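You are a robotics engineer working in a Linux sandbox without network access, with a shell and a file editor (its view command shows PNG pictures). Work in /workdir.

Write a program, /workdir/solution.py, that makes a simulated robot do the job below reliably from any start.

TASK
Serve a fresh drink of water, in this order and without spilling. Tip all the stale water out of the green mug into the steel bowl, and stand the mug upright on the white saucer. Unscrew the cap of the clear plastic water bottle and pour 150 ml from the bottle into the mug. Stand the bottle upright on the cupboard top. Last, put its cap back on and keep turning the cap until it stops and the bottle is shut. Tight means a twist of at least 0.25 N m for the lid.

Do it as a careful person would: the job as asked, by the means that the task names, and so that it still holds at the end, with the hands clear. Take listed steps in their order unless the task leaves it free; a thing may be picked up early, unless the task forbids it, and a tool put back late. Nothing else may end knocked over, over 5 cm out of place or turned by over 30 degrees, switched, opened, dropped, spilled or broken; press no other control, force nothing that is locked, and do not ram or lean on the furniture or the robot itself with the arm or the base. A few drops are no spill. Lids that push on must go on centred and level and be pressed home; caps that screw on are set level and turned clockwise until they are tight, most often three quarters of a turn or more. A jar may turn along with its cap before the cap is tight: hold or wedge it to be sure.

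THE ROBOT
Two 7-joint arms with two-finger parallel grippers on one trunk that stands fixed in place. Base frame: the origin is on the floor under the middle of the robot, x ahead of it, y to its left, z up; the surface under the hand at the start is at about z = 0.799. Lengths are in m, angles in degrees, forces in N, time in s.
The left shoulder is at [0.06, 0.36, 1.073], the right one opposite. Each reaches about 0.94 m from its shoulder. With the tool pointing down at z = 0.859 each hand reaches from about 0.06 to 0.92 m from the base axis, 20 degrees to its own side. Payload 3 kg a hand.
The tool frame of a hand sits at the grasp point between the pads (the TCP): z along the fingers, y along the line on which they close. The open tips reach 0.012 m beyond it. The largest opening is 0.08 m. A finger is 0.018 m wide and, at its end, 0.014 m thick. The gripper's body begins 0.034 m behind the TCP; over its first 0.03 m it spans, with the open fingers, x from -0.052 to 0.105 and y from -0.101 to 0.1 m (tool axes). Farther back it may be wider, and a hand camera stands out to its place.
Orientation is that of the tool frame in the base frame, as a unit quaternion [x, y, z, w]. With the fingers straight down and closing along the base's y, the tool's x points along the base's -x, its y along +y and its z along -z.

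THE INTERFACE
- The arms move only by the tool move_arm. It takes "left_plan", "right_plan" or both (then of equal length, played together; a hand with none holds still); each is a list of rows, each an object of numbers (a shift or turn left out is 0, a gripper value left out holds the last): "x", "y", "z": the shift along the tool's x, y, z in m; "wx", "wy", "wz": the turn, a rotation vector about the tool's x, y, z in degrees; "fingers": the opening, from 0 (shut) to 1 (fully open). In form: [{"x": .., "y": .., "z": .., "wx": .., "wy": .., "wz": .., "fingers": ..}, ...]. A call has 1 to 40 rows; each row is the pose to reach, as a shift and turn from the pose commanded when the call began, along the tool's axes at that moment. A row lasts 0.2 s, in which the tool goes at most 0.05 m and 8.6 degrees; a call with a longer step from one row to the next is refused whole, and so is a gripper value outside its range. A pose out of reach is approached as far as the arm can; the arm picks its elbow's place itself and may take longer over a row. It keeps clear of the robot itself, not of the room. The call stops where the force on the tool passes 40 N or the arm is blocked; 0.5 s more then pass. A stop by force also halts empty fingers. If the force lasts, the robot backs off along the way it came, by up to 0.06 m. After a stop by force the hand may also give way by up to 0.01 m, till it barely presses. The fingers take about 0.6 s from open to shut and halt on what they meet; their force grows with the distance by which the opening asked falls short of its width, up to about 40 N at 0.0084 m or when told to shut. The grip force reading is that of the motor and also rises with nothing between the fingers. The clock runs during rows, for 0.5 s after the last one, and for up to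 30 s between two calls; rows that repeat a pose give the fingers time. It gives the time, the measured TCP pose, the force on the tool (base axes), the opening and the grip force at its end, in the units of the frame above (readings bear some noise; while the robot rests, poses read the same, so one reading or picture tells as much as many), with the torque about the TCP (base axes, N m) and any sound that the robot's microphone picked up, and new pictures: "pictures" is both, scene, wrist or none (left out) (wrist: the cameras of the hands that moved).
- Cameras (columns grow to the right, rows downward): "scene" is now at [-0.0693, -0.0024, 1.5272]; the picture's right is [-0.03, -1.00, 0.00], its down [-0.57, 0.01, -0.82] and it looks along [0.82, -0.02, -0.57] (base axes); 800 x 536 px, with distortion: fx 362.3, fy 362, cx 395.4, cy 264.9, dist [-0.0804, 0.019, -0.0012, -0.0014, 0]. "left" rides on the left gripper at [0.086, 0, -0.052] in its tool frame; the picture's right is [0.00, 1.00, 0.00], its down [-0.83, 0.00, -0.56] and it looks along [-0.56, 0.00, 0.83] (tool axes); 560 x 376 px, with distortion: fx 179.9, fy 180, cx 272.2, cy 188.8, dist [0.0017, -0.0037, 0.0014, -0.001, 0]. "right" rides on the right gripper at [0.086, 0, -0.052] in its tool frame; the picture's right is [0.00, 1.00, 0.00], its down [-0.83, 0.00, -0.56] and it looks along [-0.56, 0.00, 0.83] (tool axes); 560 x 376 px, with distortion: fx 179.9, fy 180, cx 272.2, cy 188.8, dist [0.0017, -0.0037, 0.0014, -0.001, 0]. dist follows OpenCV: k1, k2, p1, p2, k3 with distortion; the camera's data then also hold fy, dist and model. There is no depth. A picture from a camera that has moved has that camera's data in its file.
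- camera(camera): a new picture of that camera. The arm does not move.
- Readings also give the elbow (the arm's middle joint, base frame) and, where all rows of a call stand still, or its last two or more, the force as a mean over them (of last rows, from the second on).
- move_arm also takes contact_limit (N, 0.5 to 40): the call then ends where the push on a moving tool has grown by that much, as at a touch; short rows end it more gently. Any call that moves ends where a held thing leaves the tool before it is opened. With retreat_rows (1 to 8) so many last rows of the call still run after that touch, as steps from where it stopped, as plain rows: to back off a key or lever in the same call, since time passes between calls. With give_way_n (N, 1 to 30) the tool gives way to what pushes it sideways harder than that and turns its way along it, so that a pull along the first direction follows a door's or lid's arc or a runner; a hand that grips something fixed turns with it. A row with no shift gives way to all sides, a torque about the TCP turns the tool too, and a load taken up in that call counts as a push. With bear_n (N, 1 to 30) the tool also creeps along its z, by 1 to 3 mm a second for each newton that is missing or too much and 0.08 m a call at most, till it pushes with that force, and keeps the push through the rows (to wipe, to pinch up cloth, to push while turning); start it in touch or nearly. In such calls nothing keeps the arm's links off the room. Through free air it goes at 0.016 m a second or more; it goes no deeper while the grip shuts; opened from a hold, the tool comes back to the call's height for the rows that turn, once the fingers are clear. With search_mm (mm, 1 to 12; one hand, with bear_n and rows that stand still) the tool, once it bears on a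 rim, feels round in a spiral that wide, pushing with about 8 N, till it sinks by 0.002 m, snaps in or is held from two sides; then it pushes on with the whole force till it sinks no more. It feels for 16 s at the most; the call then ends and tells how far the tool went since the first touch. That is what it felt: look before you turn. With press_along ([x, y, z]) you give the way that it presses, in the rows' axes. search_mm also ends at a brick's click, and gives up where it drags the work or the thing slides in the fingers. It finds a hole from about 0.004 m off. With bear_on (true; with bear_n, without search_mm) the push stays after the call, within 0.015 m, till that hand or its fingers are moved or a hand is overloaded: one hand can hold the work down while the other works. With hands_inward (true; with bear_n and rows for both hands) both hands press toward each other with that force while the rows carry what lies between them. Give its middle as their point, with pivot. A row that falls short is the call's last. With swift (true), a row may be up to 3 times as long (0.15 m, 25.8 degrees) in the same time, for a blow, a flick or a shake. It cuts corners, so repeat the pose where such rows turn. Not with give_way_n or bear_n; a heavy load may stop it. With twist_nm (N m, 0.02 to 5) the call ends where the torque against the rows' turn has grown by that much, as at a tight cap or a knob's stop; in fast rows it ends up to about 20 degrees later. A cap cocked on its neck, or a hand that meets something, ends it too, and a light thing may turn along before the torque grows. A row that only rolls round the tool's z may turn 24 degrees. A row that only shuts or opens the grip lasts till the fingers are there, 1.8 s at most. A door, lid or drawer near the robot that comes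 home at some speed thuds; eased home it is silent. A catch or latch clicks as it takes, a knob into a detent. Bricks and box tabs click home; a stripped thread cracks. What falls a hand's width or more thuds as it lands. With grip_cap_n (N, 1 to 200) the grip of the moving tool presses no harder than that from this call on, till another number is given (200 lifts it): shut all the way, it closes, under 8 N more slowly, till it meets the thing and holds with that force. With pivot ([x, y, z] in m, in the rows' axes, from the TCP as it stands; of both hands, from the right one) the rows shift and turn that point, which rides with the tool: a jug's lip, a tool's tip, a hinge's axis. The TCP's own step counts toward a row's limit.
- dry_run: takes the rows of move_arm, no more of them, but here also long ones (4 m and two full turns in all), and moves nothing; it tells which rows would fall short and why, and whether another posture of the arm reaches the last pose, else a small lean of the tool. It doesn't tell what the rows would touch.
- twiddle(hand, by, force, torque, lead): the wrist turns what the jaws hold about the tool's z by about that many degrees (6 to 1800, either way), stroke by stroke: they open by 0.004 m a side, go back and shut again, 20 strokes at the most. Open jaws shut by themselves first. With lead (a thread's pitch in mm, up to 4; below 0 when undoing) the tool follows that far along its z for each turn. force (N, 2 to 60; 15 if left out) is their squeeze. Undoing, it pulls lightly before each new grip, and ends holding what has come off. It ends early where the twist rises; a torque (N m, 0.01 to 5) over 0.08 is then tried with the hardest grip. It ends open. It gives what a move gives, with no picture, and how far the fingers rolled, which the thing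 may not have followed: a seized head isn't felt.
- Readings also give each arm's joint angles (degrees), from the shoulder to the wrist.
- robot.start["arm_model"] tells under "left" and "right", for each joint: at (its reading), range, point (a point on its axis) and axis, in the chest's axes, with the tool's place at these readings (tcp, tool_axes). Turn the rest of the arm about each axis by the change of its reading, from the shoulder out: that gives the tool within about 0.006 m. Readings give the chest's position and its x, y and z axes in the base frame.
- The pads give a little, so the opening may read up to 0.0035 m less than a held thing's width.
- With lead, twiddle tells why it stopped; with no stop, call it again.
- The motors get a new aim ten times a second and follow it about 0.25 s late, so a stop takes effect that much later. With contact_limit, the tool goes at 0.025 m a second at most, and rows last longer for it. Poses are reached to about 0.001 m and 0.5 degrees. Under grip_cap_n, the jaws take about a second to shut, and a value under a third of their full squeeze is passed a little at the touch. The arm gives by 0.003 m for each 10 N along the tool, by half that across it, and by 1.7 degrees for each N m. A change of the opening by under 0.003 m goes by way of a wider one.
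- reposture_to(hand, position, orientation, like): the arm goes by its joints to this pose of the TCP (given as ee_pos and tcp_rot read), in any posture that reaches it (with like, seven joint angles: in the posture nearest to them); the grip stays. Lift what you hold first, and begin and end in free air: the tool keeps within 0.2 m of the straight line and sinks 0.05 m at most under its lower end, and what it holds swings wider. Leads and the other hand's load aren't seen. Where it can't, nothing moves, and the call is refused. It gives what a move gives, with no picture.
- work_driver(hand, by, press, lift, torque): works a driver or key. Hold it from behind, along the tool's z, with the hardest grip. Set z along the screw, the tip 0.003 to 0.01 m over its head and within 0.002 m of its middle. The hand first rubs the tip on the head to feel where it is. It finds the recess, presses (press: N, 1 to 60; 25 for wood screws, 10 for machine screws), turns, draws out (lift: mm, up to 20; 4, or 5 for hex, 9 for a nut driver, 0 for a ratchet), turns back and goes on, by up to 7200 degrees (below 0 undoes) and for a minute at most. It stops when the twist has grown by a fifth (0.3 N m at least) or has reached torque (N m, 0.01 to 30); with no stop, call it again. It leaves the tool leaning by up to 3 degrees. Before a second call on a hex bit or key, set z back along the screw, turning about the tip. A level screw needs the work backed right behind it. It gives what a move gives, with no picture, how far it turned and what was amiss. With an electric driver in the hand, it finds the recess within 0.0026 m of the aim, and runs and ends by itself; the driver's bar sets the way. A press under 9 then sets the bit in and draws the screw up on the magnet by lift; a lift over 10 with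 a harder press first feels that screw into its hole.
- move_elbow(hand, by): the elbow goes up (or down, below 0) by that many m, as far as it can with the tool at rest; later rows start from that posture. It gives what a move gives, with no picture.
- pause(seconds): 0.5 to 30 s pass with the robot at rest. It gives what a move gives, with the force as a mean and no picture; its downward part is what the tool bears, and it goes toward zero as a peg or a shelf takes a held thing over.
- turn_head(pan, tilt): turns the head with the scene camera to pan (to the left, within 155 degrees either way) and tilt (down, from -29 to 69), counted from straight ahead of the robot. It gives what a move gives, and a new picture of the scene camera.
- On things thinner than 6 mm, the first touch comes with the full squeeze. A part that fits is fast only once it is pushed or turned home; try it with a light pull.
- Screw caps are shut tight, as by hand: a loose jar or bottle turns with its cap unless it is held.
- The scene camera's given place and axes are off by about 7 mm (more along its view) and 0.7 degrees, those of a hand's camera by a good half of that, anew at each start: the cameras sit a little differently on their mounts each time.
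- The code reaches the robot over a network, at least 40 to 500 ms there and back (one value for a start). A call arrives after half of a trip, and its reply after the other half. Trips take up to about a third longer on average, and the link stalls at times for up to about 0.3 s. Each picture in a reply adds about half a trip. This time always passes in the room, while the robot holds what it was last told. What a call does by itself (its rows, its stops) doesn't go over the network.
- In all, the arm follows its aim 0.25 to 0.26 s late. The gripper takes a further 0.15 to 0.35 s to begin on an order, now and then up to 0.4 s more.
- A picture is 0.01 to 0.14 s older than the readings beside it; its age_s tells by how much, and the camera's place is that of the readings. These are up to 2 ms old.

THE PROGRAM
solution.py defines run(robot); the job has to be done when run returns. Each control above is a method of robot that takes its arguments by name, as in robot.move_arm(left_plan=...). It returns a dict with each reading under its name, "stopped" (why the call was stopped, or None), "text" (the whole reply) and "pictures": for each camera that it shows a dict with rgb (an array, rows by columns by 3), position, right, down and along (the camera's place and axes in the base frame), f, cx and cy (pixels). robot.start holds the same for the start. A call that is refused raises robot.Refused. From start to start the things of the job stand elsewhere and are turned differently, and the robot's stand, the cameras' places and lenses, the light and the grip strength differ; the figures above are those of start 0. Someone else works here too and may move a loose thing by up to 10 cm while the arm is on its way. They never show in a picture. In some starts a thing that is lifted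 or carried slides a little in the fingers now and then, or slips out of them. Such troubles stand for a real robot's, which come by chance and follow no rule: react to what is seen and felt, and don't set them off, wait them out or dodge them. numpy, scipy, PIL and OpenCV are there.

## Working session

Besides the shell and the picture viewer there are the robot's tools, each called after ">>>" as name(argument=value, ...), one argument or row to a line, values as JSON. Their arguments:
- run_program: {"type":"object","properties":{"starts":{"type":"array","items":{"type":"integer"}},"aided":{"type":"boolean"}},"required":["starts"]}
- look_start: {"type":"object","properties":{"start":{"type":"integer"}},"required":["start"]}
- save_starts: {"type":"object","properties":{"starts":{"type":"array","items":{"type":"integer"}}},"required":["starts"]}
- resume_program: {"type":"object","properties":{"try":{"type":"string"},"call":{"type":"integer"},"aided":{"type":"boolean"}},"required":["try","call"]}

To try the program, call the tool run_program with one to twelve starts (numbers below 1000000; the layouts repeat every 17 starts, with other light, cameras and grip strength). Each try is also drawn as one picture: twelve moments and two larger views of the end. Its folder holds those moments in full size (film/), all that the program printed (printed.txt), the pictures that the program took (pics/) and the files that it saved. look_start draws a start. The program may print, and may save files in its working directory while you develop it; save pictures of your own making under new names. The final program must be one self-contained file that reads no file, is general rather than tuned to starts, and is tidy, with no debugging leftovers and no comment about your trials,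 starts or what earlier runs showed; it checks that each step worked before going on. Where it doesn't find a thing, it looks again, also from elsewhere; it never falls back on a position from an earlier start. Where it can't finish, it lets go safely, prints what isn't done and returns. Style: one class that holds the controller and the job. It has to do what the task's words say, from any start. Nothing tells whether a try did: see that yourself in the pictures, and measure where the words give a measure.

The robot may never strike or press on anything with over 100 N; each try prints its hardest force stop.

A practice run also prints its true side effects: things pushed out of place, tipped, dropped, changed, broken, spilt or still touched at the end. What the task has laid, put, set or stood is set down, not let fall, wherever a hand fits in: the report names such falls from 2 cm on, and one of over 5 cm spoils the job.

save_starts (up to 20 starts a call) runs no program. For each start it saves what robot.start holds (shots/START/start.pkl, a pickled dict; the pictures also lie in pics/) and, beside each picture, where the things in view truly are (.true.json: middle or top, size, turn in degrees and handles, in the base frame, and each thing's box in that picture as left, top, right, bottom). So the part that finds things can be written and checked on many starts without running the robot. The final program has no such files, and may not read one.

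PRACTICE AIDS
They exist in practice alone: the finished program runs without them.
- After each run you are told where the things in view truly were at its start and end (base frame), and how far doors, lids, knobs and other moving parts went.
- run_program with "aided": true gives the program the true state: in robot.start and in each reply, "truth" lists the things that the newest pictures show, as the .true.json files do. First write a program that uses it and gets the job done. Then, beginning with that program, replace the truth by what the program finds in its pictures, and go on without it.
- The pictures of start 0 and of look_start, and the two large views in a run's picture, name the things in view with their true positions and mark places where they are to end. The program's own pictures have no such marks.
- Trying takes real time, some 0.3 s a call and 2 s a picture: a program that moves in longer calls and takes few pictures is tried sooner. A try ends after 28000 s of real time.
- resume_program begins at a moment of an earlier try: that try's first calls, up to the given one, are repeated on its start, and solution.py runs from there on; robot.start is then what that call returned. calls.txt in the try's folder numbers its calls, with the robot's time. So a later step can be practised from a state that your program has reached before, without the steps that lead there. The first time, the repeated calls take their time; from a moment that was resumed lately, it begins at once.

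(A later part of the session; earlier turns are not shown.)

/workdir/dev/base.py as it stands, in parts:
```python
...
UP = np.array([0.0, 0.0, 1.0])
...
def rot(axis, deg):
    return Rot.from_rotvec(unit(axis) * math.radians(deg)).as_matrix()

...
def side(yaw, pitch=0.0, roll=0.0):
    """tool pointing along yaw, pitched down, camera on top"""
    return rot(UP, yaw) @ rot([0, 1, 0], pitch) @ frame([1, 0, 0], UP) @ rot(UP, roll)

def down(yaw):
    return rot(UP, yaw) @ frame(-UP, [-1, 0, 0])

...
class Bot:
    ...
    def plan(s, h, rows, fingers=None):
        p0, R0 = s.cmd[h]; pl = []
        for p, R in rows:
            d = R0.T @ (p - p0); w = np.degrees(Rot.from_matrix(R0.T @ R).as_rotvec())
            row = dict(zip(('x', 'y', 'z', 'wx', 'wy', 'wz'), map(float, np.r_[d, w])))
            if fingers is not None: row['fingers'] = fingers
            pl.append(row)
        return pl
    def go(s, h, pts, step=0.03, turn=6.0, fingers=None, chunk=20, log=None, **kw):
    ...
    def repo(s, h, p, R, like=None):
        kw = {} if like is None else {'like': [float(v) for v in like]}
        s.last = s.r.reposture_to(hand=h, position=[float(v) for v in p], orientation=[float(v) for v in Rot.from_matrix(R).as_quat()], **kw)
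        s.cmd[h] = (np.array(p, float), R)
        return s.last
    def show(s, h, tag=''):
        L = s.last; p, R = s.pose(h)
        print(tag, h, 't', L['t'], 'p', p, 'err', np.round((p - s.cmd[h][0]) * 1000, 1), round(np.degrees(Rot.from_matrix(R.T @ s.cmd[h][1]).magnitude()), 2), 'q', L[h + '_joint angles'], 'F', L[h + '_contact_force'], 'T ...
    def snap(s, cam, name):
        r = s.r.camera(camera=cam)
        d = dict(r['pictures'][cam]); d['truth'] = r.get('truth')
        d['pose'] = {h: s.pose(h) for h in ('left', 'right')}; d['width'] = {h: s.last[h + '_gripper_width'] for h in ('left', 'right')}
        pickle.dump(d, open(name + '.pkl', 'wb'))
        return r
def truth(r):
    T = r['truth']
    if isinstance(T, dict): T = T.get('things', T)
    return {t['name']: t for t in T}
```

```bash
cd /workdir/dev && cat > e1.py <<'EOF'
def run(robot):
    b = Bot(robot); T = truth(robot.start)
    np.set_printoptions(precision=4, suppress=True, linewidth=200)
    for s in (0.5, 0.5, 2, 2, 2, 10, 10, 30, 30):
        r = robot.pause(seconds=s); b.last = r
        if s == 30: print(r['text'])
        print(s, r['t'], r['left_contact_force'], r['right_contact_force'], r['left_ft_torque'])
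    print({k: v for k, v in r.items() if k not in ('text', 'truth')})
    mug = np.array(T['mug']['centre']); bot = np.array(T['lid']['centre']); sau = np.array(T['saucer']['centre']); bowl = np.array(T['steel bowl']['centre'])
    log = []
    # dry run
    rows = [(np.array([0.5, 0.25, 1.1]), side(-30, 60, 170)), (np.array([0.5, 0.25, 1.1]), side(-30, 60, 90)), (np.array([0.5, 0.25, 1.0]), side(-30, 0, 0)), (np.array([1.0, 0.1, 1.0]), side(-30, 0, 0))]
    r = robot.dry_run(left_plan=b.plan('left', rows)); print({k: v for k, v in r.items() if k != 'truth'})
    # right hand close ups
    b.go('right', [((sau[0] - 0.02, sau[1], 1.0), down(0))], log=log, chunk=4); b.show('right'); b.snap('right', 'saucer1')
    b.go('right', [((0.64, 0.0, 1.1), down(0))], log=log, chunk=4)
    b.go('right', [((mug[0], mug[1], 1.05), down(0))], log=log, chunk=4); b.show('right'); b.snap('right', 'mug1')
    b.go('right', [((0.74, 0.03, 1.08), rot([0, 1, 0], -15) @ down(0))], log=log, chunk=4); b.show('right'); b.snap('right', 'bowl1')
    r = robot.pause(seconds=10); print(r['right_contact_force'], r['right_ft_torque'])
    b.go('right', [((0.55, -0.2, 1.15), down(0))], log=log, chunk=4); b.show('right')
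    b.go('left', [((bot[0], bot[1], 1.05), down(0))], log=log, chunk=4); b.show('left'); b.snap('left', 'cap1')
    b.go('left', [((bot[0], bot[1], 1.15), down(0)), ((0.5, 0.25, 1.15), down(0))], log=log, chunk=4)
    r = b.repo('left', (0.5, 0.25, 1.05), side(-30), like=[-45, 40, 40, 135, 130, 65, -10]); print(r['text'])
    r = robot.pause(seconds=10); print(r['left_contact_force'], r['left_ft_torque'])
    z = side(-30)[:, 2]
    b.go('left', [(np.array([bot[0], bot[1], 0.92]) - 0.15 * z, side(-30))], log=log, chunk=2); b.show('left'); b.snap('left', 'bottle1'); b.snap('scene', 'scene1')
    b.go('left', [(np.array([bot[0], bot[1], 0.88]) - 0.07 * z, side(-30))], log=log, chunk=2); b.show('left'); b.snap('left', 'bottle2')
    b.go('left', [(np.array([bot[0], bot[1], 0.88]) - 0.15 * z, side(-30))], log=log, chunk=2)
    z = side(-45)[:, 2]
    b.go('left', [((0.5, 0.25, 1.1), side(-30))], log=log, chunk=2)
    for roll in (45, 90, 120, 0, -45, -90, 0):
        b.go('left', [((0.5, 0.25, 1.1), side(-30, 0, roll))], log=log, chunk=4, turn=8)
        r = robot.pause(seconds=10); print(roll, r['left_contact_force'], r['left_ft_torque'])
    b.go('left', [((0.8, 0.0, 1.15), side(-30))], log=log, chunk=2); b.snap('scene', 'scene2')
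    b.go('left', [((0.5, 0.1, 1.15), side(-60))], log=log, chunk=2)
    b.go('left', [((0.5, 0.3, 1.15), side(10))], log=log, chunk=2)
    for h, (p, R), q, _ in log: print(h, p, R[:, 2].round(2), q)
    pickle.dump(log, open('log.pkl', 'wb'))
EOF
cat base.py e1.py > ../solution.py
```

```text
(no output)
```

>>> run_program(
  starts=[0],
  aided=true,
)

```text
start 0: the program ran to its end; ended at 264 s after 89 calls; force stops 0; side effects: none; picture: runs/002_start0/film.png
truly, at the start (base frame, m): mug middle [0.637, 0.049, 0.847], turned -147.0 degrees; steel bowl middle [0.895, 0.079, 0.835], turned 164.0 degrees; saucer middle [0.691, -0.108, 0.81], turned -90.0 degrees; water bottle middle [0.645, 0.173, 0.906], turned 3.0 degrees; cupboard top top [0.791, -0.1, 0.8], turned -90.0 degrees; lid middle [0.645, 0.173, 1.01], turned 3.0 degrees; kettle lid middle [0.832, 0.344, 1.015], turned to -0.0 degrees (shut 0.0, open 82.0); kettle switch middle [0.735, 0.292, 0.838], turned to 0.0 degrees (shut 0.0, open 14.0); box lid middle [0.711, -0.27, 0.897], turned -90.0 degrees; kettle middle [0.831, 0.316, 0.914], turned -90.0 degrees; gift box middle [0.711, -0.27, 0.848], turned -90.0 degrees; kettle base middle [0.831, 0.348, 0.811], turned -90.0 degrees
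truly, at the end (base frame, m): mug middle [0.637, 0.049, 0.847], turned -147.0 degrees; steel bowl middle [0.895, 0.079, 0.835], turned 164.0 degrees; saucer middle [0.691, -0.108, 0.81], turned -90.0 degrees; water bottle middle [0.645, 0.173, 0.906], turned 3.0 degrees; cupboard top top [0.791, -0.1, 0.8], turned -90.0 degrees; lid middle [0.645, 0.173, 1.01], turned 3.0 degrees; box lid middle [0.711, -0.27, 0.897], turned -90.0 degrees; gift box middle [0.711, -0.27, 0.848], turned -90.0 degrees; kettle lid middle [0.832, 0.344, 1.015], turned to -0.0 degrees (shut 0.0, open 82.0); kettle switch middle [0.735, 0.292, 0.838], turned to 0.0 degrees (shut 0.0, open 14.0)
truly, parts that move: kettle lid turns from 0 (shut) to 82 (open) degrees: -0 at the start, -0 to -0 on the way, -0 at the end; kettle switch turns from 0 (shut) to 14 (open) degrees: 0 at the start, 0 to 0 on the way, 0 at the end; dial turns from 0 (shut) to 355 (open) degrees: 0 at the start, 0 to 0 on the way, 0 at the end; left cupboard door turns from 0 (shut) to 108 (open) degrees: 0 at the start, 0 to 0 on the way, 0 at the end
1. ]
left [0.5  0.25 1.1 ] [ 0.87 -0.5  -0.  ] [  7.1 -30.4   1.1 164.  150.2  47.9  -2.3]
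left [0.5  0.25 1.1 ] [ 0.87 -0.5  -0.  ] [ 11.8 -30.2  -4.1 163.7 149.5  47.1  19.7]
left [0.5  0.25 1.1 ] [ 0.87 -0.5   0.  ] [ 17.8 -30.5 -10.2 163.3 149.7  45.1  46.9]
left [0.5  0.25 1.1 ] [ 0.87 -0.5   0.  ] [ 20.8 -30.8 -13.4 163.1 150.   44.5  60.1]
left [0.5  0.25 1.1 ] [ 0.87 -0.5  -0.  ] [ 27.1 -31.6 -20.1 162.7 150.2  42.8  87. ]
left [0.5  0.25 1.1 ] [ 0.87 -0.5  -0.  ] [ 30.3 -32.1 -23.4 162.5 150.7  42.1  99.8]
left [0.5  0.25 1.1 ] [ 0.87 -0.5  -0.  ] [ 23.5 -31.  -16.3 162.9 150.2  43.8  73.3]
left [0.5  0.25 1.1 ] [ 0.87 -0.5   0.  ] [ 17.2 -30.3  -9.7 163.4 150.1  45.9  46.6]
left [0.5  0.25 1.1 ] [ 0.87 -0.5   0.  ] [ 11.1 -30.2  -3.2 163.6 149.7  46.8  19.9]
left [0.5429 0.2143 1.1071] [ 0.87 -0.5   0.  ] [ 12.8 -21.2   0.1 154.8 155.8  46.   17.4]
left [0.5857 0.1786 1.1143] [ 0.87 -0.5   0.  ] [ 13.8 -12.6   2.5 145.1 160.1  44.2  15.2]
left [0.6286 0.1429 1.1214] [ 0.87 -0.5   0.  ] [ 14.7  -4.8   4.3 135.2 163.4  41.5  13. ]
left [0.6714 0.1071 1.1286] [ 0.87 -0.5   0.  ] [-72.4 -17.1  90.8 128.8 163.5  43.7  29.5]
left [0.7143 0.0714 1.1357] [ 0.87 -0.5   0.  ] [-77.1 -20.2  95.5 126.1 163.8  43.2  32.4]
left [0.7571 0.0357 1.1429] [ 0.87 -0.5   0.  ] [-81.7 -22.5  99.8 123.  164.   42.5  34.5]
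left [0.8  0.   1.15] [ 0.87 -0.5   0.  ] [-89.4 -24.9 107.2 117.1 163.7  40.7  36.7]
left [0.7455 0.0182 1.15  ] [ 0.81 -0.58  0.  ] [-66.5  -8.3  87.  128.1 156.5  42.4  26.2]
left [0.6909 0.0364 1.15  ] [ 0.76 -0.65  0.  ] [-45.3 -22.7  63.3 140.6 149.5  53.   41.6]
left [0.6364 0.0545 1.15  ] [ 0.69 -0.72  0.  ] [-37.2 -32.6  53.1 151.7 143.1  63.3  48.9]
left [0.5818 0.0727 1.15  ] [ 0.62 -0.79  0.  ] [-31.4 -41.7  44.7 161.3 136.6  71.7  54.3]
left [0.5273 0.0909 1.15  ] [ 0.54 -0.84  0.  ] [-27.2 -50.8  36.3 170.  128.   79.9  58.6]
left [0.5  0.1  1.15] [ 0.5  -0.87  0.  ] [-22.7 -54.   29.2 173.8 122.1  81.1  59.2]
left [0.5    0.1333 1.15  ] [ 0.66 -0.75  0.  ] [ 20.9 -54.5 -10.1 173.7 121.   40.6  41.6]
left [0.5    0.1667 1.15  ] [ 0.8 -0.6  0. ] [ 25.6 -60.  -14.7 173.7 135.2  27.1  28. ]
left [0.5  0.2  1.15] [ 0.91 -0.42 -0.  ] [ 21.2 -62.8 -13.4 173.9 150.8  22.   15.3]
left [0.5    0.2333 1.15  ] [ 0.97 -0.23 -0.  ] [ 11.5 -63.   -6.8 173.7 163.7  20.6   9. ]
left [0.5    0.2667 1.15  ] [ 1.   -0.03 -0.  ] [ 11.6 -63.1  -6.8 173.8 163.7  20.6   9. ]
left [0.5  0.3  1.15] [ 0.98  0.17 -0.  ] [  5.3 -62.5   0.9 173.6 162.8  21.2  16.7]
```

```bash
cd /workdir; ls runs/002_start0 runs/002_start0/*/; head -c 9000 runs/002_start0/printed.txt; head -20 runs/002_start0/calls.txt | cut -c1-200
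```

```text
runs/002_start0:
bottle1.pkl
bottle2.pkl
bowl1.pkl
calls.txt
cap1.pkl
film
film.png
log.pkl
mug1.pkl
pics
printed.txt
saucer1.pkl
scene1.pkl
scene2.pkl
solution.py

runs/002_start0/film/:
00_0s.png
01_20s.png
02_62s.png
03_97s.png
04_118s.png
05_136s.png
06_147s.png
07_173s.png
08_201s.png
09_226s.png
10_250s.png
11_264s.png

runs/002_start0/pics/:
000_left.json
000_left.png
000_right.json
000_right.png
000_scene.json
000_scene.png
019_right.json
019_right.png
024_right.json
024_right.png
026_right.json
026_right.png
035_left.json
035_left.png
046_left.json
046_left.png
047_scene.json
047_scene.png
050_left.json
050_left.png
095_scene.json
095_scene.png
0.5 1.1 [-1.0, 0.6, 0.0] [0.3, 0.2, -0.2] [0.03, -0.02, -0.02]
0.5 2.2 [-0.5, 0.0, -1.1] [0.1, 0.6, -0.1] [0.0, 0.02, 0.02]
2 4.7 [0.2, -0.3, -0.7] [0.9, -0.7, -0.3] [-0.03, 0.02, -0.01]
2 7.3 [0.7, -0.1, 0.3] [0.2, -0.2, -0.4] [-0.05, 0.03, 0.01]
2 9.8 [0.3, 0.0, -0.1] [-0.2, 0.2, -0.1] [0.03, 0.0, -0.03]
10 20.4 [-0.4, -0.1, -0.1] [-0.6, -1.0, -0.9] [0.0, 0.01, 0.01]
10 30.9 [0.0, -0.3, 0.5] [0.0, -0.6, 0.1] [0.0, 0.02, 0.0]
t: 61.5
left_ee_pos: [0.5893, 0.2624, 1.162]
left_tcp_rot: [0.001, 1.0, 0.0, 0.0]
left_contact_force: [-0.2, 0.4, 0.3]
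left_mean force: [-0.02, 0.02, 0.02]
left_ft_torque: [-0.03, -0.01, 0.04]
left_gripper_width: 0.0801
left_grip_force: 0.1
left_joint angles: [6.7, -4.3, 3.6, 110.2, 0.3, 74.2, 10.2]
left_elbow: [0.1198, 0.3479, 1.3941]
right_ee_pos: [0.54, -0.1595, 1.1962]
right_tcp_rot: [0.001, 1.0, 0.0, 0.0]
right_contact_force: [0.1, 0.0, -0.2]
right_mean force: [-0.02, 0.04, -0.03]
right_ft_torque: [-0.03, 0.0, -0.02]
right_gripper_width: 0.0801
right_grip_force: 0.1
right_joint angles: [17.4, -7.7, 4.9, 109.0, 0.7, 78.7, 22.2]
right_elbow: [0.0951, -0.3386, 1.3962]
chest position: [0.0, -0.0, 1.0731]
chest axes: [[1.0, 0.0, 0.0], [0.0, 1.0, 0.0], [0.0, 0.0, 1.0]]
head pan, tilt: [-1.5, 35.0]
30 61.5 [-0.2, 0.4, 0.3] [0.1, 0.0, -0.2] [-0.03, -0.01, 0.04]
t: 92.0
left_ee_pos: [0.5893, 0.2624, 1.162]
left_tcp_rot: [0.001, 1.0, 0.0, 0.0]
left_contact_force: [-0.2, -0.3, 0.3]
left_mean force: [-0.01, -0.04, -0.04]
left_ft_torque: [0.0, 0.04, 0.02]
left_gripper_width: 0.0801
left_grip_force: 0.0
left_joint angles: [6.7, -4.3, 3.6, 110.2, 0.3, 74.2, 10.2]
left_elbow: [0.1198, 0.3479, 1.3941]
right_ee_pos: [0.54, -0.1595, 1.1962]
right_tcp_rot: [0.001, 1.0, 0.0, 0.0]
right_contact_force: [0.4, -0.1, -1.1]
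right_mean force: [0.05, 0.0, 0.0]
right_ft_torque: [0.01, 0.0, 0.01]
right_gripper_width: 0.0801
right_grip_force: 0.1
right_joint angles: [17.4, -7.7, 4.9, 109.0, 0.7, 78.7, 22.2]
right_elbow: [0.0951, -0.3386, 1.3962]
chest position: [0.0, -0.0, 1.0731]
chest axes: [[1.0, 0.0, 0.0], [0.0, 1.0, 0.0], [0.0, 0.0, 1.0]]
head pan, tilt: [-1.5, 35.0]
30 92.0 [-0.2, -0.3, 0.3] [0.4, -0.1, -1.1] [0.0, 0.04, 0.02]
{'stopped': None, 't': 92.0, 'left_ee_pos': [0.5893, 0.2624, 1.162], 'left_tcp_rot': [0.001, 1.0, 0.0, 0.0], 'left_contact_force': [-0.2, -0.3, 0.3], 'left_mean force': [-0.01, -0.04, -0.04], 'left_ft_torque': [0.0, 0.04, 0.02], 'left_gripper_width': 0.0801, 'left_grip_force': 0.0, 'left_joint angles': [6.7, -4.3, 3.6, 110.2, 0.3, 74.2, 10.2], 'left_elbow': [0.1198, 0.3479, 1.3941], 'right_ee_pos': [0.54, -0.1595, 1.1962], 'right_tcp_rot': [0.001, 1.0, 0.0, 0.0], 'right_contact_force': [0.4, -0.1, -1.1], 'right_mean force': [0.05, 0.0, 0.0], 'right_ft_torque': [0.01, 0.0, 0.01], 'right_gripper_width': 0.0801, 'right_grip_force': 0.1, 'right_joint angles': [17.4, -7.7, 4.9, 109.0, 0.7, 78.7, 22.2], 'right_elbow': [0.0951, -0.3386, 1.3962], 'chest position': [0.0, -0.0, 1.0731], 'chest axes': [[1.0, 0.0, 0.0], [0.0, 1.0, 0.0], [0.0, 0.0, 1.0]], 'head pan, tilt': [-1.5, 35.0], 'pictures': {}}
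{'stopped': None, 'text': 'left hand would fall short: row 4 (row 4: the arm is stretched; short by 0.038 m and 0.0 degrees; no clear posture reaches the last pose from here)', 'left hand would fall short': 'row 4 (row 4: the arm is stretched; short by 0.038 m and 0.0 degrees; no clear posture reaches the last pose from here)', 'pictures': {}}
 right t 95.8 p [ 0.6707 -0.1076  1.    ] err [-0.3  0.4  0. ] 0.11 q [18.0, 23.2, 5.2, 97.3, -2.3, 59.6, 23.9] F [0.3, -0.6, -0.5] T [0.03, 0.03, -0.03] w 0.0801 0.1
 right t 99.3 p [0.6371 0.0495 1.05  ] err [0.1 0.5 0. ] 0.16 q [28.7, 30.4, 8.8, 79.0, -4.7, 71.1, 37.9] F [0.0, -0.7, -0.1] T [-0.05, 0.0, 0.03] w 0.0801 0.0
 right t 100.8 p [0.7411 0.03   1.0805] err [1.1 0.  0.5] 0.18 q [28.5, 38.4, 4.6, 64.9, -11.8, 64.4, 35.7] F [0.8, -0.1, -0.2] T [-0.03, -0.07, 0.01] w 0.0801 0.0
[0.2, 0.4, 0.3] [-0.01, -0.01, 0.01]
 right t 115.4 p [ 0.5499 -0.2003  1.15  ] err [-0.1 -0.3  0. ] 0.54 q [16.1, -8.5, 1.8, 116.6, 0.4, 71.4, 17.5] F [0.5, 0.6, -0.1] T [-0.01, 0.03, 0.0] w 0.0801 0.0
 left t 117.7 p [0.6454 0.173  1.0495] err [ 0.4  0.  -0.5] 0.2 q [11.0, 12.6, 7.2, 105.4, -1.8, 62.2, 18.9] F [-0.4, 0.9, 0.1] T [0.0, -0.01, 0.01] w 0.0801 0.0
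t: 125.8
left_ee_pos: [0.5006, 0.2503, 1.0502]
left_tcp_rot: [0.682, -0.184, 0.684, 0.183]
left_contact_force: [-0.7, 0.8, 0.6]
left_ft_torque: [-0.02, 0.0, -0.01]
left_gripper_width: 0.0801
left_grip_force: 0.0
left_joint angles: [11.7, -22.0, -5.9, 165.9, 151.1, 56.7, 14.4]
left_elbow: [0.0193, 0.3746, 1.3966]
right_ee_pos: [0.5499, -0.2004, 1.15]
right_tcp_rot: [-0.002, 1.0, 0.001, 0.003]
right_contact_force: [-0.9, -0.1, 0.4]
right_ft_torque: [0.05, 0.02, -0.03]
right_gripper_width: 0.0801
right_grip_force: 0.0
right_joint angles: [16.1, -8.4, 1.8, 116.5, 0.3, 71.5, 17.6]
right_elbow: [0.0925, -0.3495, 1.3972]
chest position: [0.0, -0.0, 1.0731]
chest axes: [[1.0, 0.0001, 0.0], [-0.0001, 1.0, 0.0], [0.0, 0.0, 1.0]]
head pan, tilt: [-1.5, 35.0]
[0.1, 0.4, -0.6] [0.02, -0.01, 0.01]
 left t 139.0 p [0.5153 0.2473 0.9201] err [ 0.2 -0.7  0.1] 0.34 q [10.7, 8.8, -7.2, 162.0, 153.1, 82.4, 4.9] F [0.1, -0.3, -0.1] T [0.03, 0.04, 0.0] w 0.0801 0.1
 left t 141.0 p [0.5843 0.2072 0.88  ] err [-0.1 -0.8  0. ] 0.34 q [12.7, 23.1, -3.5, 147.2, 159.1, 81.6, 4.5] F [-0.1, 0.4, 0.0] T [0.03, 0.02, -0.01] w 0.0801 0.0
45 [0.2, 0.5, 0.1] [0.01, 0.01, 0.02]
90 [-0.7, -0.1, -0.3] [-0.02, 0.03, 0.01]
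120 [0.2, 0.4, -0.1] [0.0, -0.02, -0.01]
0 [0.7, -0.1, -0.4] [-0.01, 0.0, 0.02]
-45 [0.1, 0.5, 0.0] [-0.01, 0.02, 0.01]
-90 [0.2, -0.2, 0.5] [-0.02, 0.02, -0.01]
0 [-0.6, 0.1, -0.3] [0.01, 0.02, 0.0]
right [ 0.5982 -0.1368  1.109 ] [ 0.  0. -1.] [ 17.4   4.6   5.4 107.1  -0.4  68.4  22.9]
right [ 0.6564 -0.1138  1.0218] [ 0.  0. -1.] [17.8 19.4  5.3 99.8 -2.  61.  23.8]
right [ 0.671 -0.108  1.   ] [ 0.  0. -1.] [18.  23.2  5.2 97.3 -2.3 59.6 23.9]
right [ 0.6503 -0.036   1.0667] [ 0.  0. -1.] [22.8 22.7  7.2 88.3 -3.  69.2 30.6]
right [0.64 0.   1.1 ] [ 0.  0. -1.] [25.4 24.   8.2 81.5 -3.5 74.8 33.8]
right [0.637 0.049 1.05 ] [ 0.  0. -1.] [28.7 30.4  8.8 79.  -4.7 71.1 37.9]
right [0.74 0.03 1.08] [ 0.26  0.   -0.97] [ 28.5  38.4   4.6  64.9 -11.8  64.4  35.7]
right [ 0.6709 -0.0536  1.1055] [ 0.17  0.   -0.99] [22.7 18.   5.6 91.7 -6.7 62.  30.5]
right [ 0.6018 -0.1373  1.1309] [ 0.07  0.   -1.  ] [ 18.6   2.2   4.3 107.9  -1.9  66.   23.6]
right [ 0.55 -0.2   1.15] [ 0.  0. -1.] [ 16.1  -8.5   1.8 116.6   0.4  71.4  17.5]
left [0.6264 0.2028 1.0873] [ 0.  0. -1.] [  9.5   6.2   6.3 108.3  -0.8  65.6  16. ]
left [0.645 0.173 1.05 ] [ 0.  0. -1.] [ 11.   12.6   7.2 105.4  -1.8  62.2  18.9]
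left [0.645 0.173 1.15 ] [ 0.  0. -1.] [11.   9.5  7.3 94.8 -1.2 75.7 18.4]
left [0.5483 0.2243 1.15  ] [ 0.  0. -1.] [  9.2  -9.9   5.9 118.1   1.1  71.6  14.6]
left [0.5  0.25 1.15] [ 0.  0. -1.] [  8.7 -19.1   4.7 127.5   1.7  71.5  12.6]
left [0.506  0.2492 0.998 ] [ 0.87 -0.5   0.  ] [ 11.2 -10.5  -6.9 165.7 152.   67.5  10. ]
left [0.5121 0.2484 0.946 ] [ 0.87 -0.5   0.  ] [ 11.    2.4  -7.2 163.6 152.9  77.8   6.4]
left [0.5151 0.248  0.92  ] [ 0.87 -0.5   0.  ] [ 10.7   8.8  -7.2 162.  153.1  82.4   4.9]
left [0.5613 0.2213 0.8933] [ 0.87 -0.5   0.  ] [ 12.2  18.6  -4.6 152.4 157.5  82.3   4.6]
left [0.5844 0.208  0.88  ] [ 0.87 -0.5   0.  ] [ 12.7  23.1  -3.5 147.2 159.1  81.6   4.5]
left [0.5382 0.2347 0.88  ] [ 0.87 -0.5   0.  ] [ 10.7  19.5  -5.2 155.9 155.7  86.4   3.3]
left [0.5151 0.248  0.88  ] [ 0.87 -0.5   0.  ] [  9.4  18.   -6.5 159.9 153.1  89.    2.6]
left [0.5113 0.2485 0.935 ] [ 0.87 -0.5   0.  ] [  9.6   4.6  -6.3 163.6 152.8  79.6   5.7]
left [0.5075 0.249  0.99  ] [ 0.87 -0.5   0.  ] [ 10.1  -8.6  -5.5 165.4 152.5  68.9   9.6]
left [0.5038 0.2495 1.045 ] [ 0.87 -0.5   0.  ] [ 10.5 -20.3  -4.6 165.3 151.4  57.8  14.3]
left [0.5  0.25 1.1 ] [ 0.87 -0.5   0.  ] [ 11.3 -29.9  -3.5 163.6 149.5  47.3  19.7]
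left [0.5  0.25 1.1 ] [ 0.87 -0.5  -0.  ] [  5.4 -30.2   2.6 164.  149.4  48.7  -7.5]
left [0.5  0.25 1.1 ] [ 0.87 -0.5  -0.  ] [  2.4 -30.3   5.7 164.2 149.3  49.5 -20.9]
left [0.5  0.25 1.1 ] [ 0.87 -0.5   0.  ] [ -3.4 -31.1  12.  164.6 149.8  50.8 -48.4]
left [0.5  0.25 1.1 ] [ 0.87 -0.5   0.  ] [ -6.4 -31.4  15.1 164.8 150.   51.8 -62. ]
left [0.5  0.25 1.1 ] [ 0.87 -0.5  -0.  ] [-12.2 -32.5  21.4 165.2 150.2  53.6 -88.9]
left [0.5  0.25 1.1 ] [ 0.87 -0.5  -0.  ] [ -5.5 -31.5  14.4 164.6 150.   51.2 -59.8]
left [0.5  0.25 1.1 ] [ 0.87 -0.5  -0.  ] [  0.8 -30.7   7.8 164.2 149.9  49.2 -31. ]
left [0.5  0.25 1.1 ] [ 0.87 -0.5  -0.  ] [  7.1 -30.4   1.1 164.  150.2  47.9  -2.3]
left [0.5  0.25 1.1 ] [ 0.87 -0.5  -0.  ] [ 11.8 -30.2  -4.1 163.7 149.5  47.1  19.7]
left [0.5  0.25 1.1 ] [ 0.87 -0.5   0.  ] [ 17.8 -30.5 -10.2 163.3 149.7  45.1  46.9]
left [0.5  0.25 1.1 ] [ 0.87 -0.5   0.  ] [ 20.8 -30.8 -13.4 163.1 150.   44.5  60.1]
left [0.5  0.25 1.1 ] [ 0.87 -0.5  -0.  ] [ 27.1 -31.6 -20.1 162.7 150.2  42.8  87. ]
left [0.5  0.25 1.1 ] [ 0.87 -0.51 1.1 s pause
2 2.2 s pause
3 4.7 s pause
4 7.3 s pause
5 9.8 s pause
6 20.4 s pause
7 30.9 s pause
8 61.5 s pause
9 92.0 s pause
10 92.1 s dry_run
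11 93.5 s move_arm
12 94.8 s move_arm
13 95.8 s move_arm
14 95.8 s camera
15 97.2 s move_arm
16 98.2 s move_arm
17 99.3 s move_arm
18 99.4 s camera
19 100.8 s move_arm
20 100.9 s camera
```

```bash
cd /workdir; cat > dev/mont.py <<'EOF'
import sys,cv2,numpy as np,pickle
# mont.py out scale cols files...
out,sc,cols=sys.argv[1],float(sys.argv[2]),int(sys.argv[3]); ims=[]
for f in sys.argv[4:]:
    crop=None
    if ':' in f: f,c=f.split(':'); crop=list(map(int,c.split(',')))
    im=pickle.load(open(f,'rb'))['rgb'][...,::-1] if f.endswith('pkl') else cv2.imread(f)
    if crop: im=im[crop[1]:crop[3],crop[0]:crop[2]]
    im=cv2.resize(im,None,fx=sc,fy=sc,interpolation=cv2.INTER_CUBIC if sc>1 else cv2.INTER_AREA)
    cv2.putText(im,f.split('/')[-1][:-4],(3,14),0,0.45,(0,0,255),1)
    ims.append(im)
H=max(i.shape[0] for i in ims);W=max(i.shape[1] for i in ims)
g=np.zeros((H*((len(ims)+cols-1)//cols),W*cols,3),np.uint8)
for k,i in enumerate(ims): g[k//cols*H:k//cols*H+i.shape[0],k%cols*W:k%cols*W+i.shape[1]]=i
cv2.imwrite('/workdir/dev/v/'+out+'.png',g)
EOF
cd runs/002_start0; python3 ../../dev/mont.py a 1.4 2 saucer1.pkl mug1.pkl bowl1.pkl cap1.pkl bottle1.pkl bottle2.pkl; python3 ../../dev/mont.py b 1 2 scene1.pkl scene2.pkl
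```

```text
(no output)
```

View /workdir/dev/v/a.png

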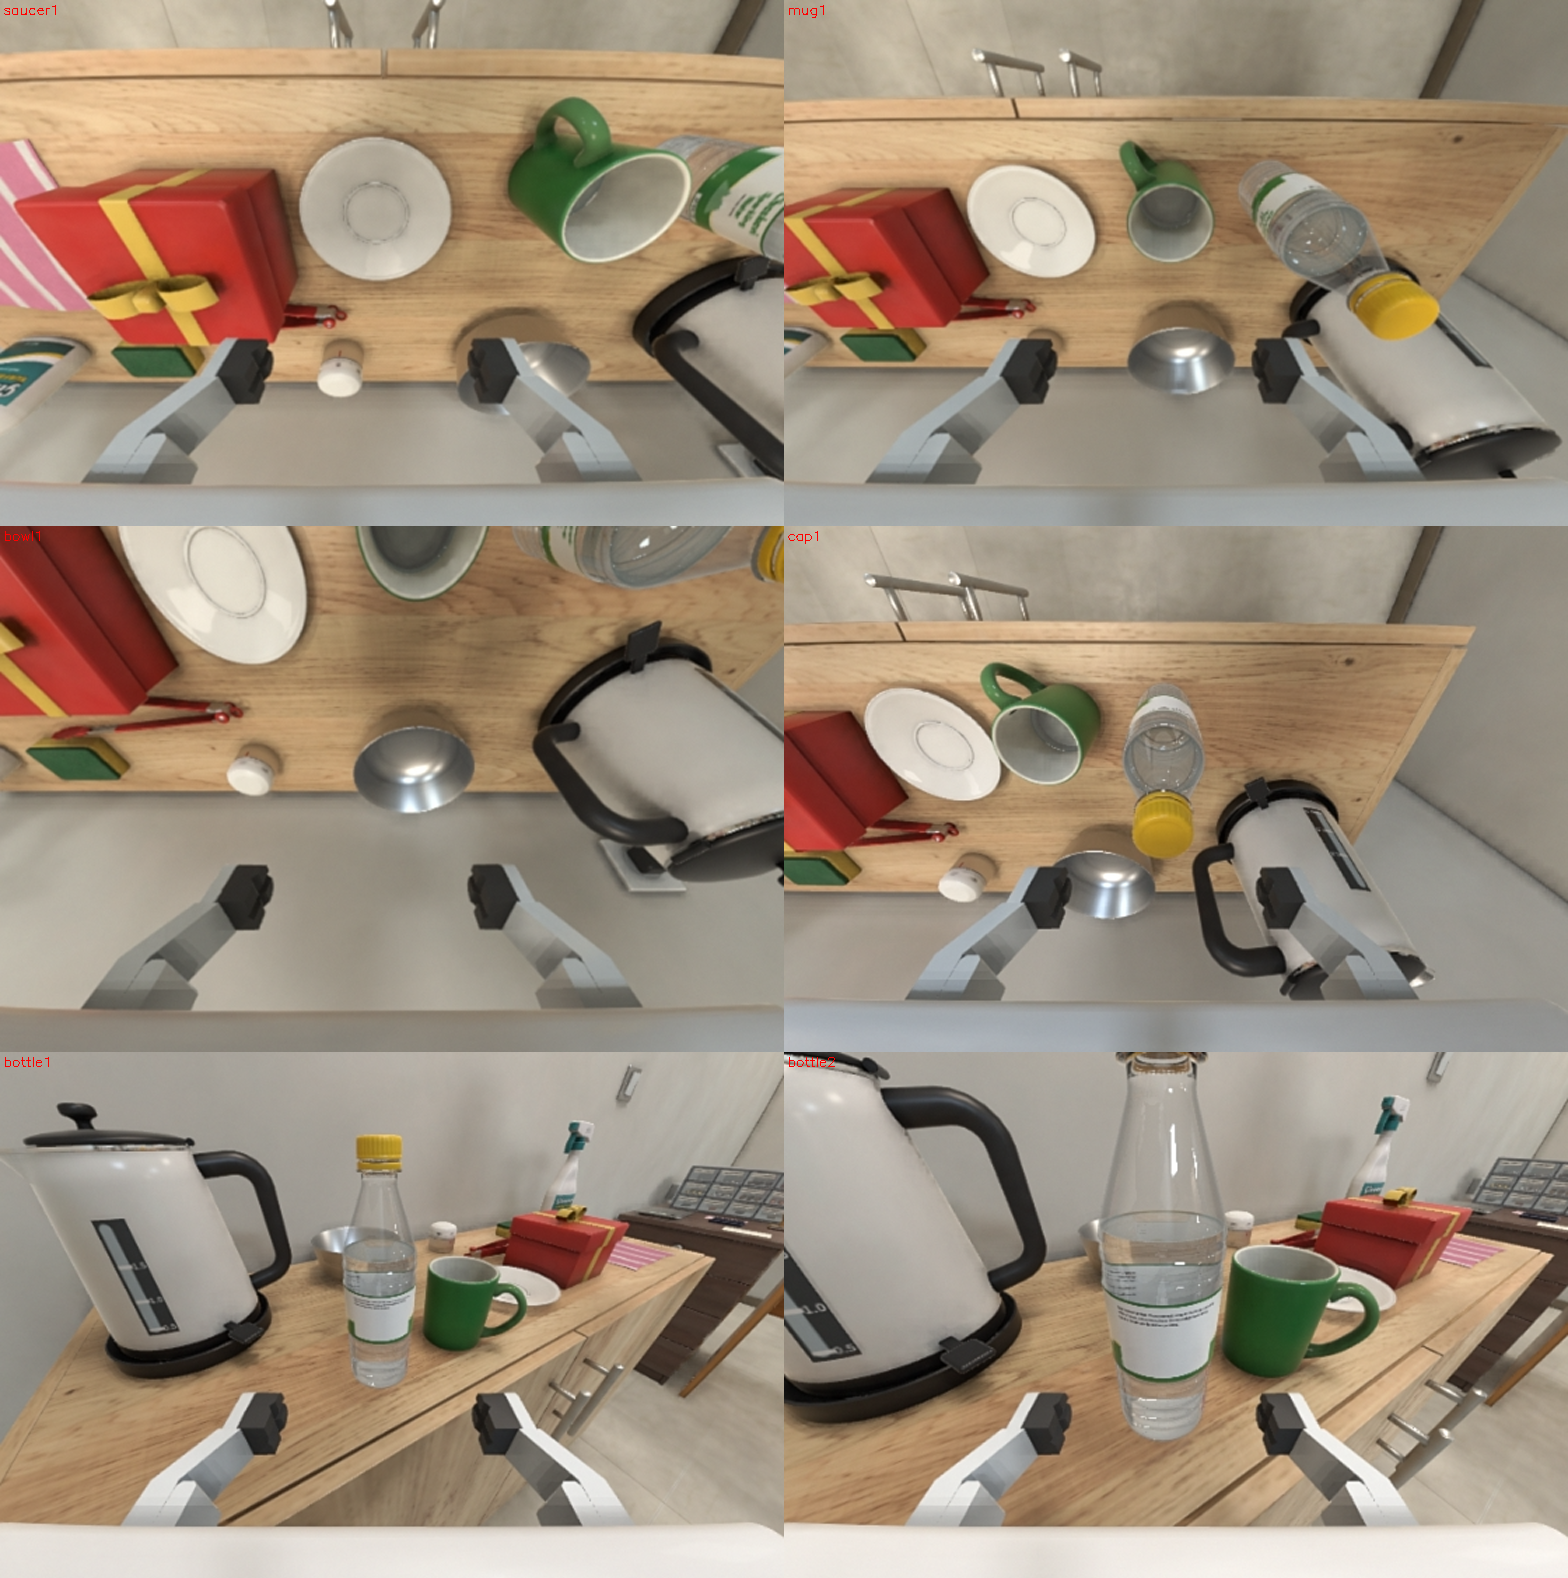

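View /workdir/runs/002_start0/film.png

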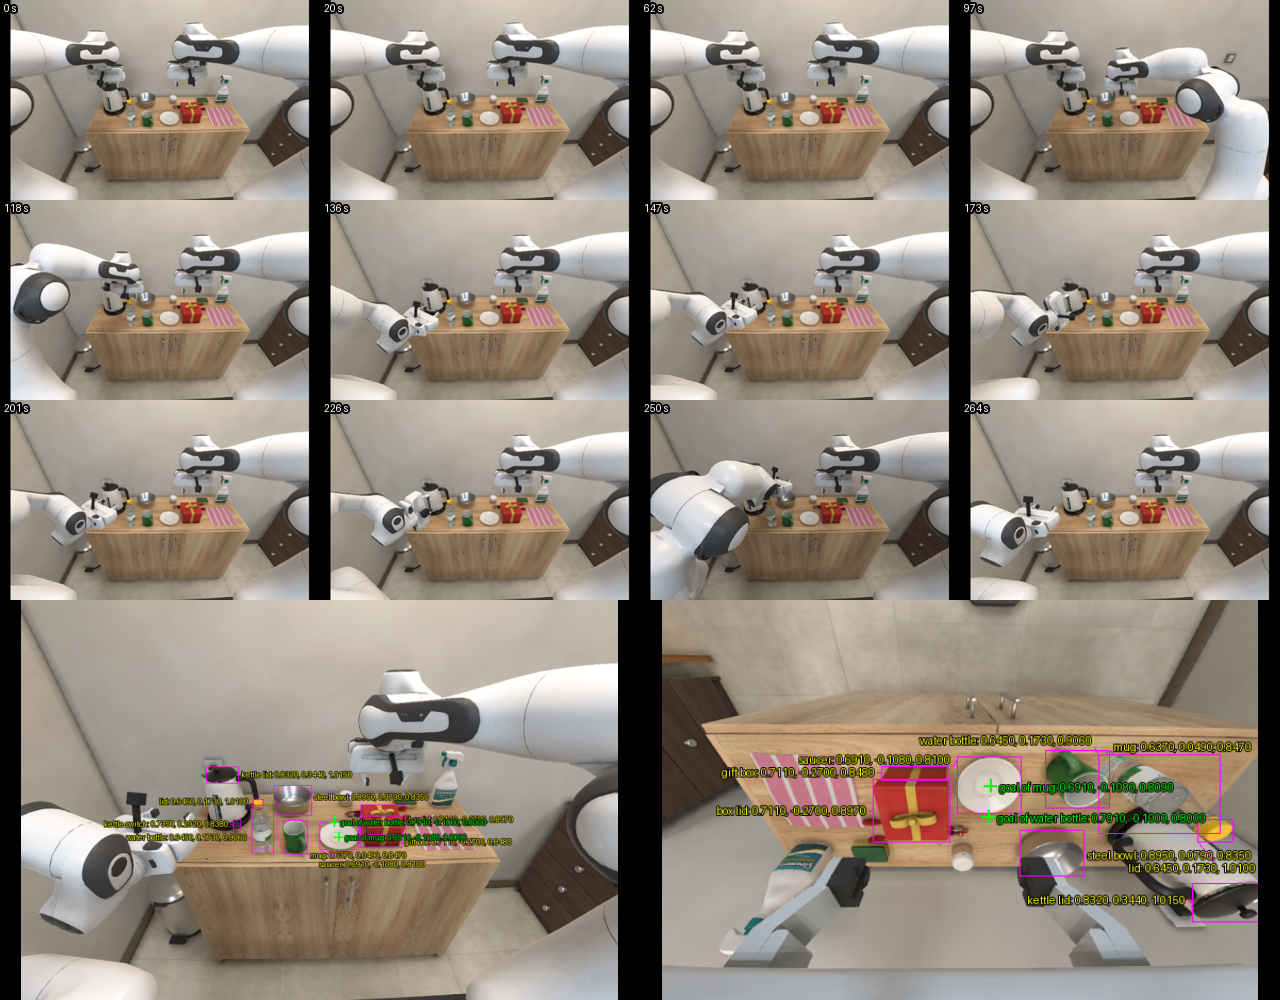

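```bash
cd /workdir/dev; cat > vis.py <<'EOF'
from base import *
def project(c, P):
    P = np.asarray(P, float) - c['position']
    x, y, z = P @ c['right'], P @ c['down'], P @ c['along']
    x = x / z; y = y / z; r2 = x * x + y * y; k1, k2, p1, p2, k3 = c['dist']
    g = 1 + r2 * (k1 + r2 * (k2 + r2 * k3))
    return np.stack([c['f'] * (x * g + 2 * p1 * x * y + p2 * (r2 + 2 * x * x)) + c['cx'], c['fy'] * (y * g + p1 * (r2 + 2 * y * y) + 2 * p2 * x * y) + c['cy']], -1)
def rect(c, o, u, v, ur, vr, mm=5, grid=10):
    U, V = np.meshgrid(np.arange(ur[0] * mm, ur[1] * mm) / mm / 1000, np.arange(vr[1] * mm, vr[0] * mm, -1) / mm / 1000)
    px = project(c, np.array(o) + U[..., None] * np.array(u) + V[..., None] * np.array(v)).astype(np.float32)
    im = cv2.remap(c['rgb'], px[..., 0], px[..., 1], cv2.INTER_CUBIC)[..., ::-1].copy()
    if grid:
        for a in range(-300, 300, grid):
            for b in range(-300, 300, grid):
                cv2.circle(im, ((a - ur[0]) * mm, (vr[1] - b) * mm), 1, (0, 0, 255), -1)
            cv2.putText(im, str(a), ((a - ur[0]) * mm - 8, 12), 0, 0.35, (255, 0, 0)); cv2.putText(im, str(a), (2, (vr[1] - a) * mm + 4), 0, 0.35, (255, 0, 0))
    return im
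def L(f): return pickle.load(open(f, 'rb'))
EOF
python3 -c "
from vis import *
r='../runs/002_start0/'
h=np.array([np.cos(np.radians(-147)),np.sin(np.radians(-147)),0]); o=np.array([0.637,0.049,0.8])-0.019*h
a=rect(L(r+'bottle2.pkl'),o,h,UP,(-50,90),(-10,110),4)
b=rect(L(r+'saucer1.pkl'),o,h,UP,(-50,90),(-10,110),4)
c=rect(L(r+'bottle1.pkl'),(0.645,0.173,0.8),side(-30)[:,1],UP,(-50,50),(-10,230),4)
d=rect(L(r+'mug1.pkl'),o+UP*0.095,h,np.cross(UP,h),(-50,90),(-60,60),4)
e=rect(L(r+'saucer1.pkl'),o+UP*0.095,h,np.cross(UP,h),(-50,90),(-60,60),4)
cv2.imwrite('v/a.png',np.hstack([np.vstack([a,b]),np.vstack([d,e]),c]))
"
```

```text
(no output)
```

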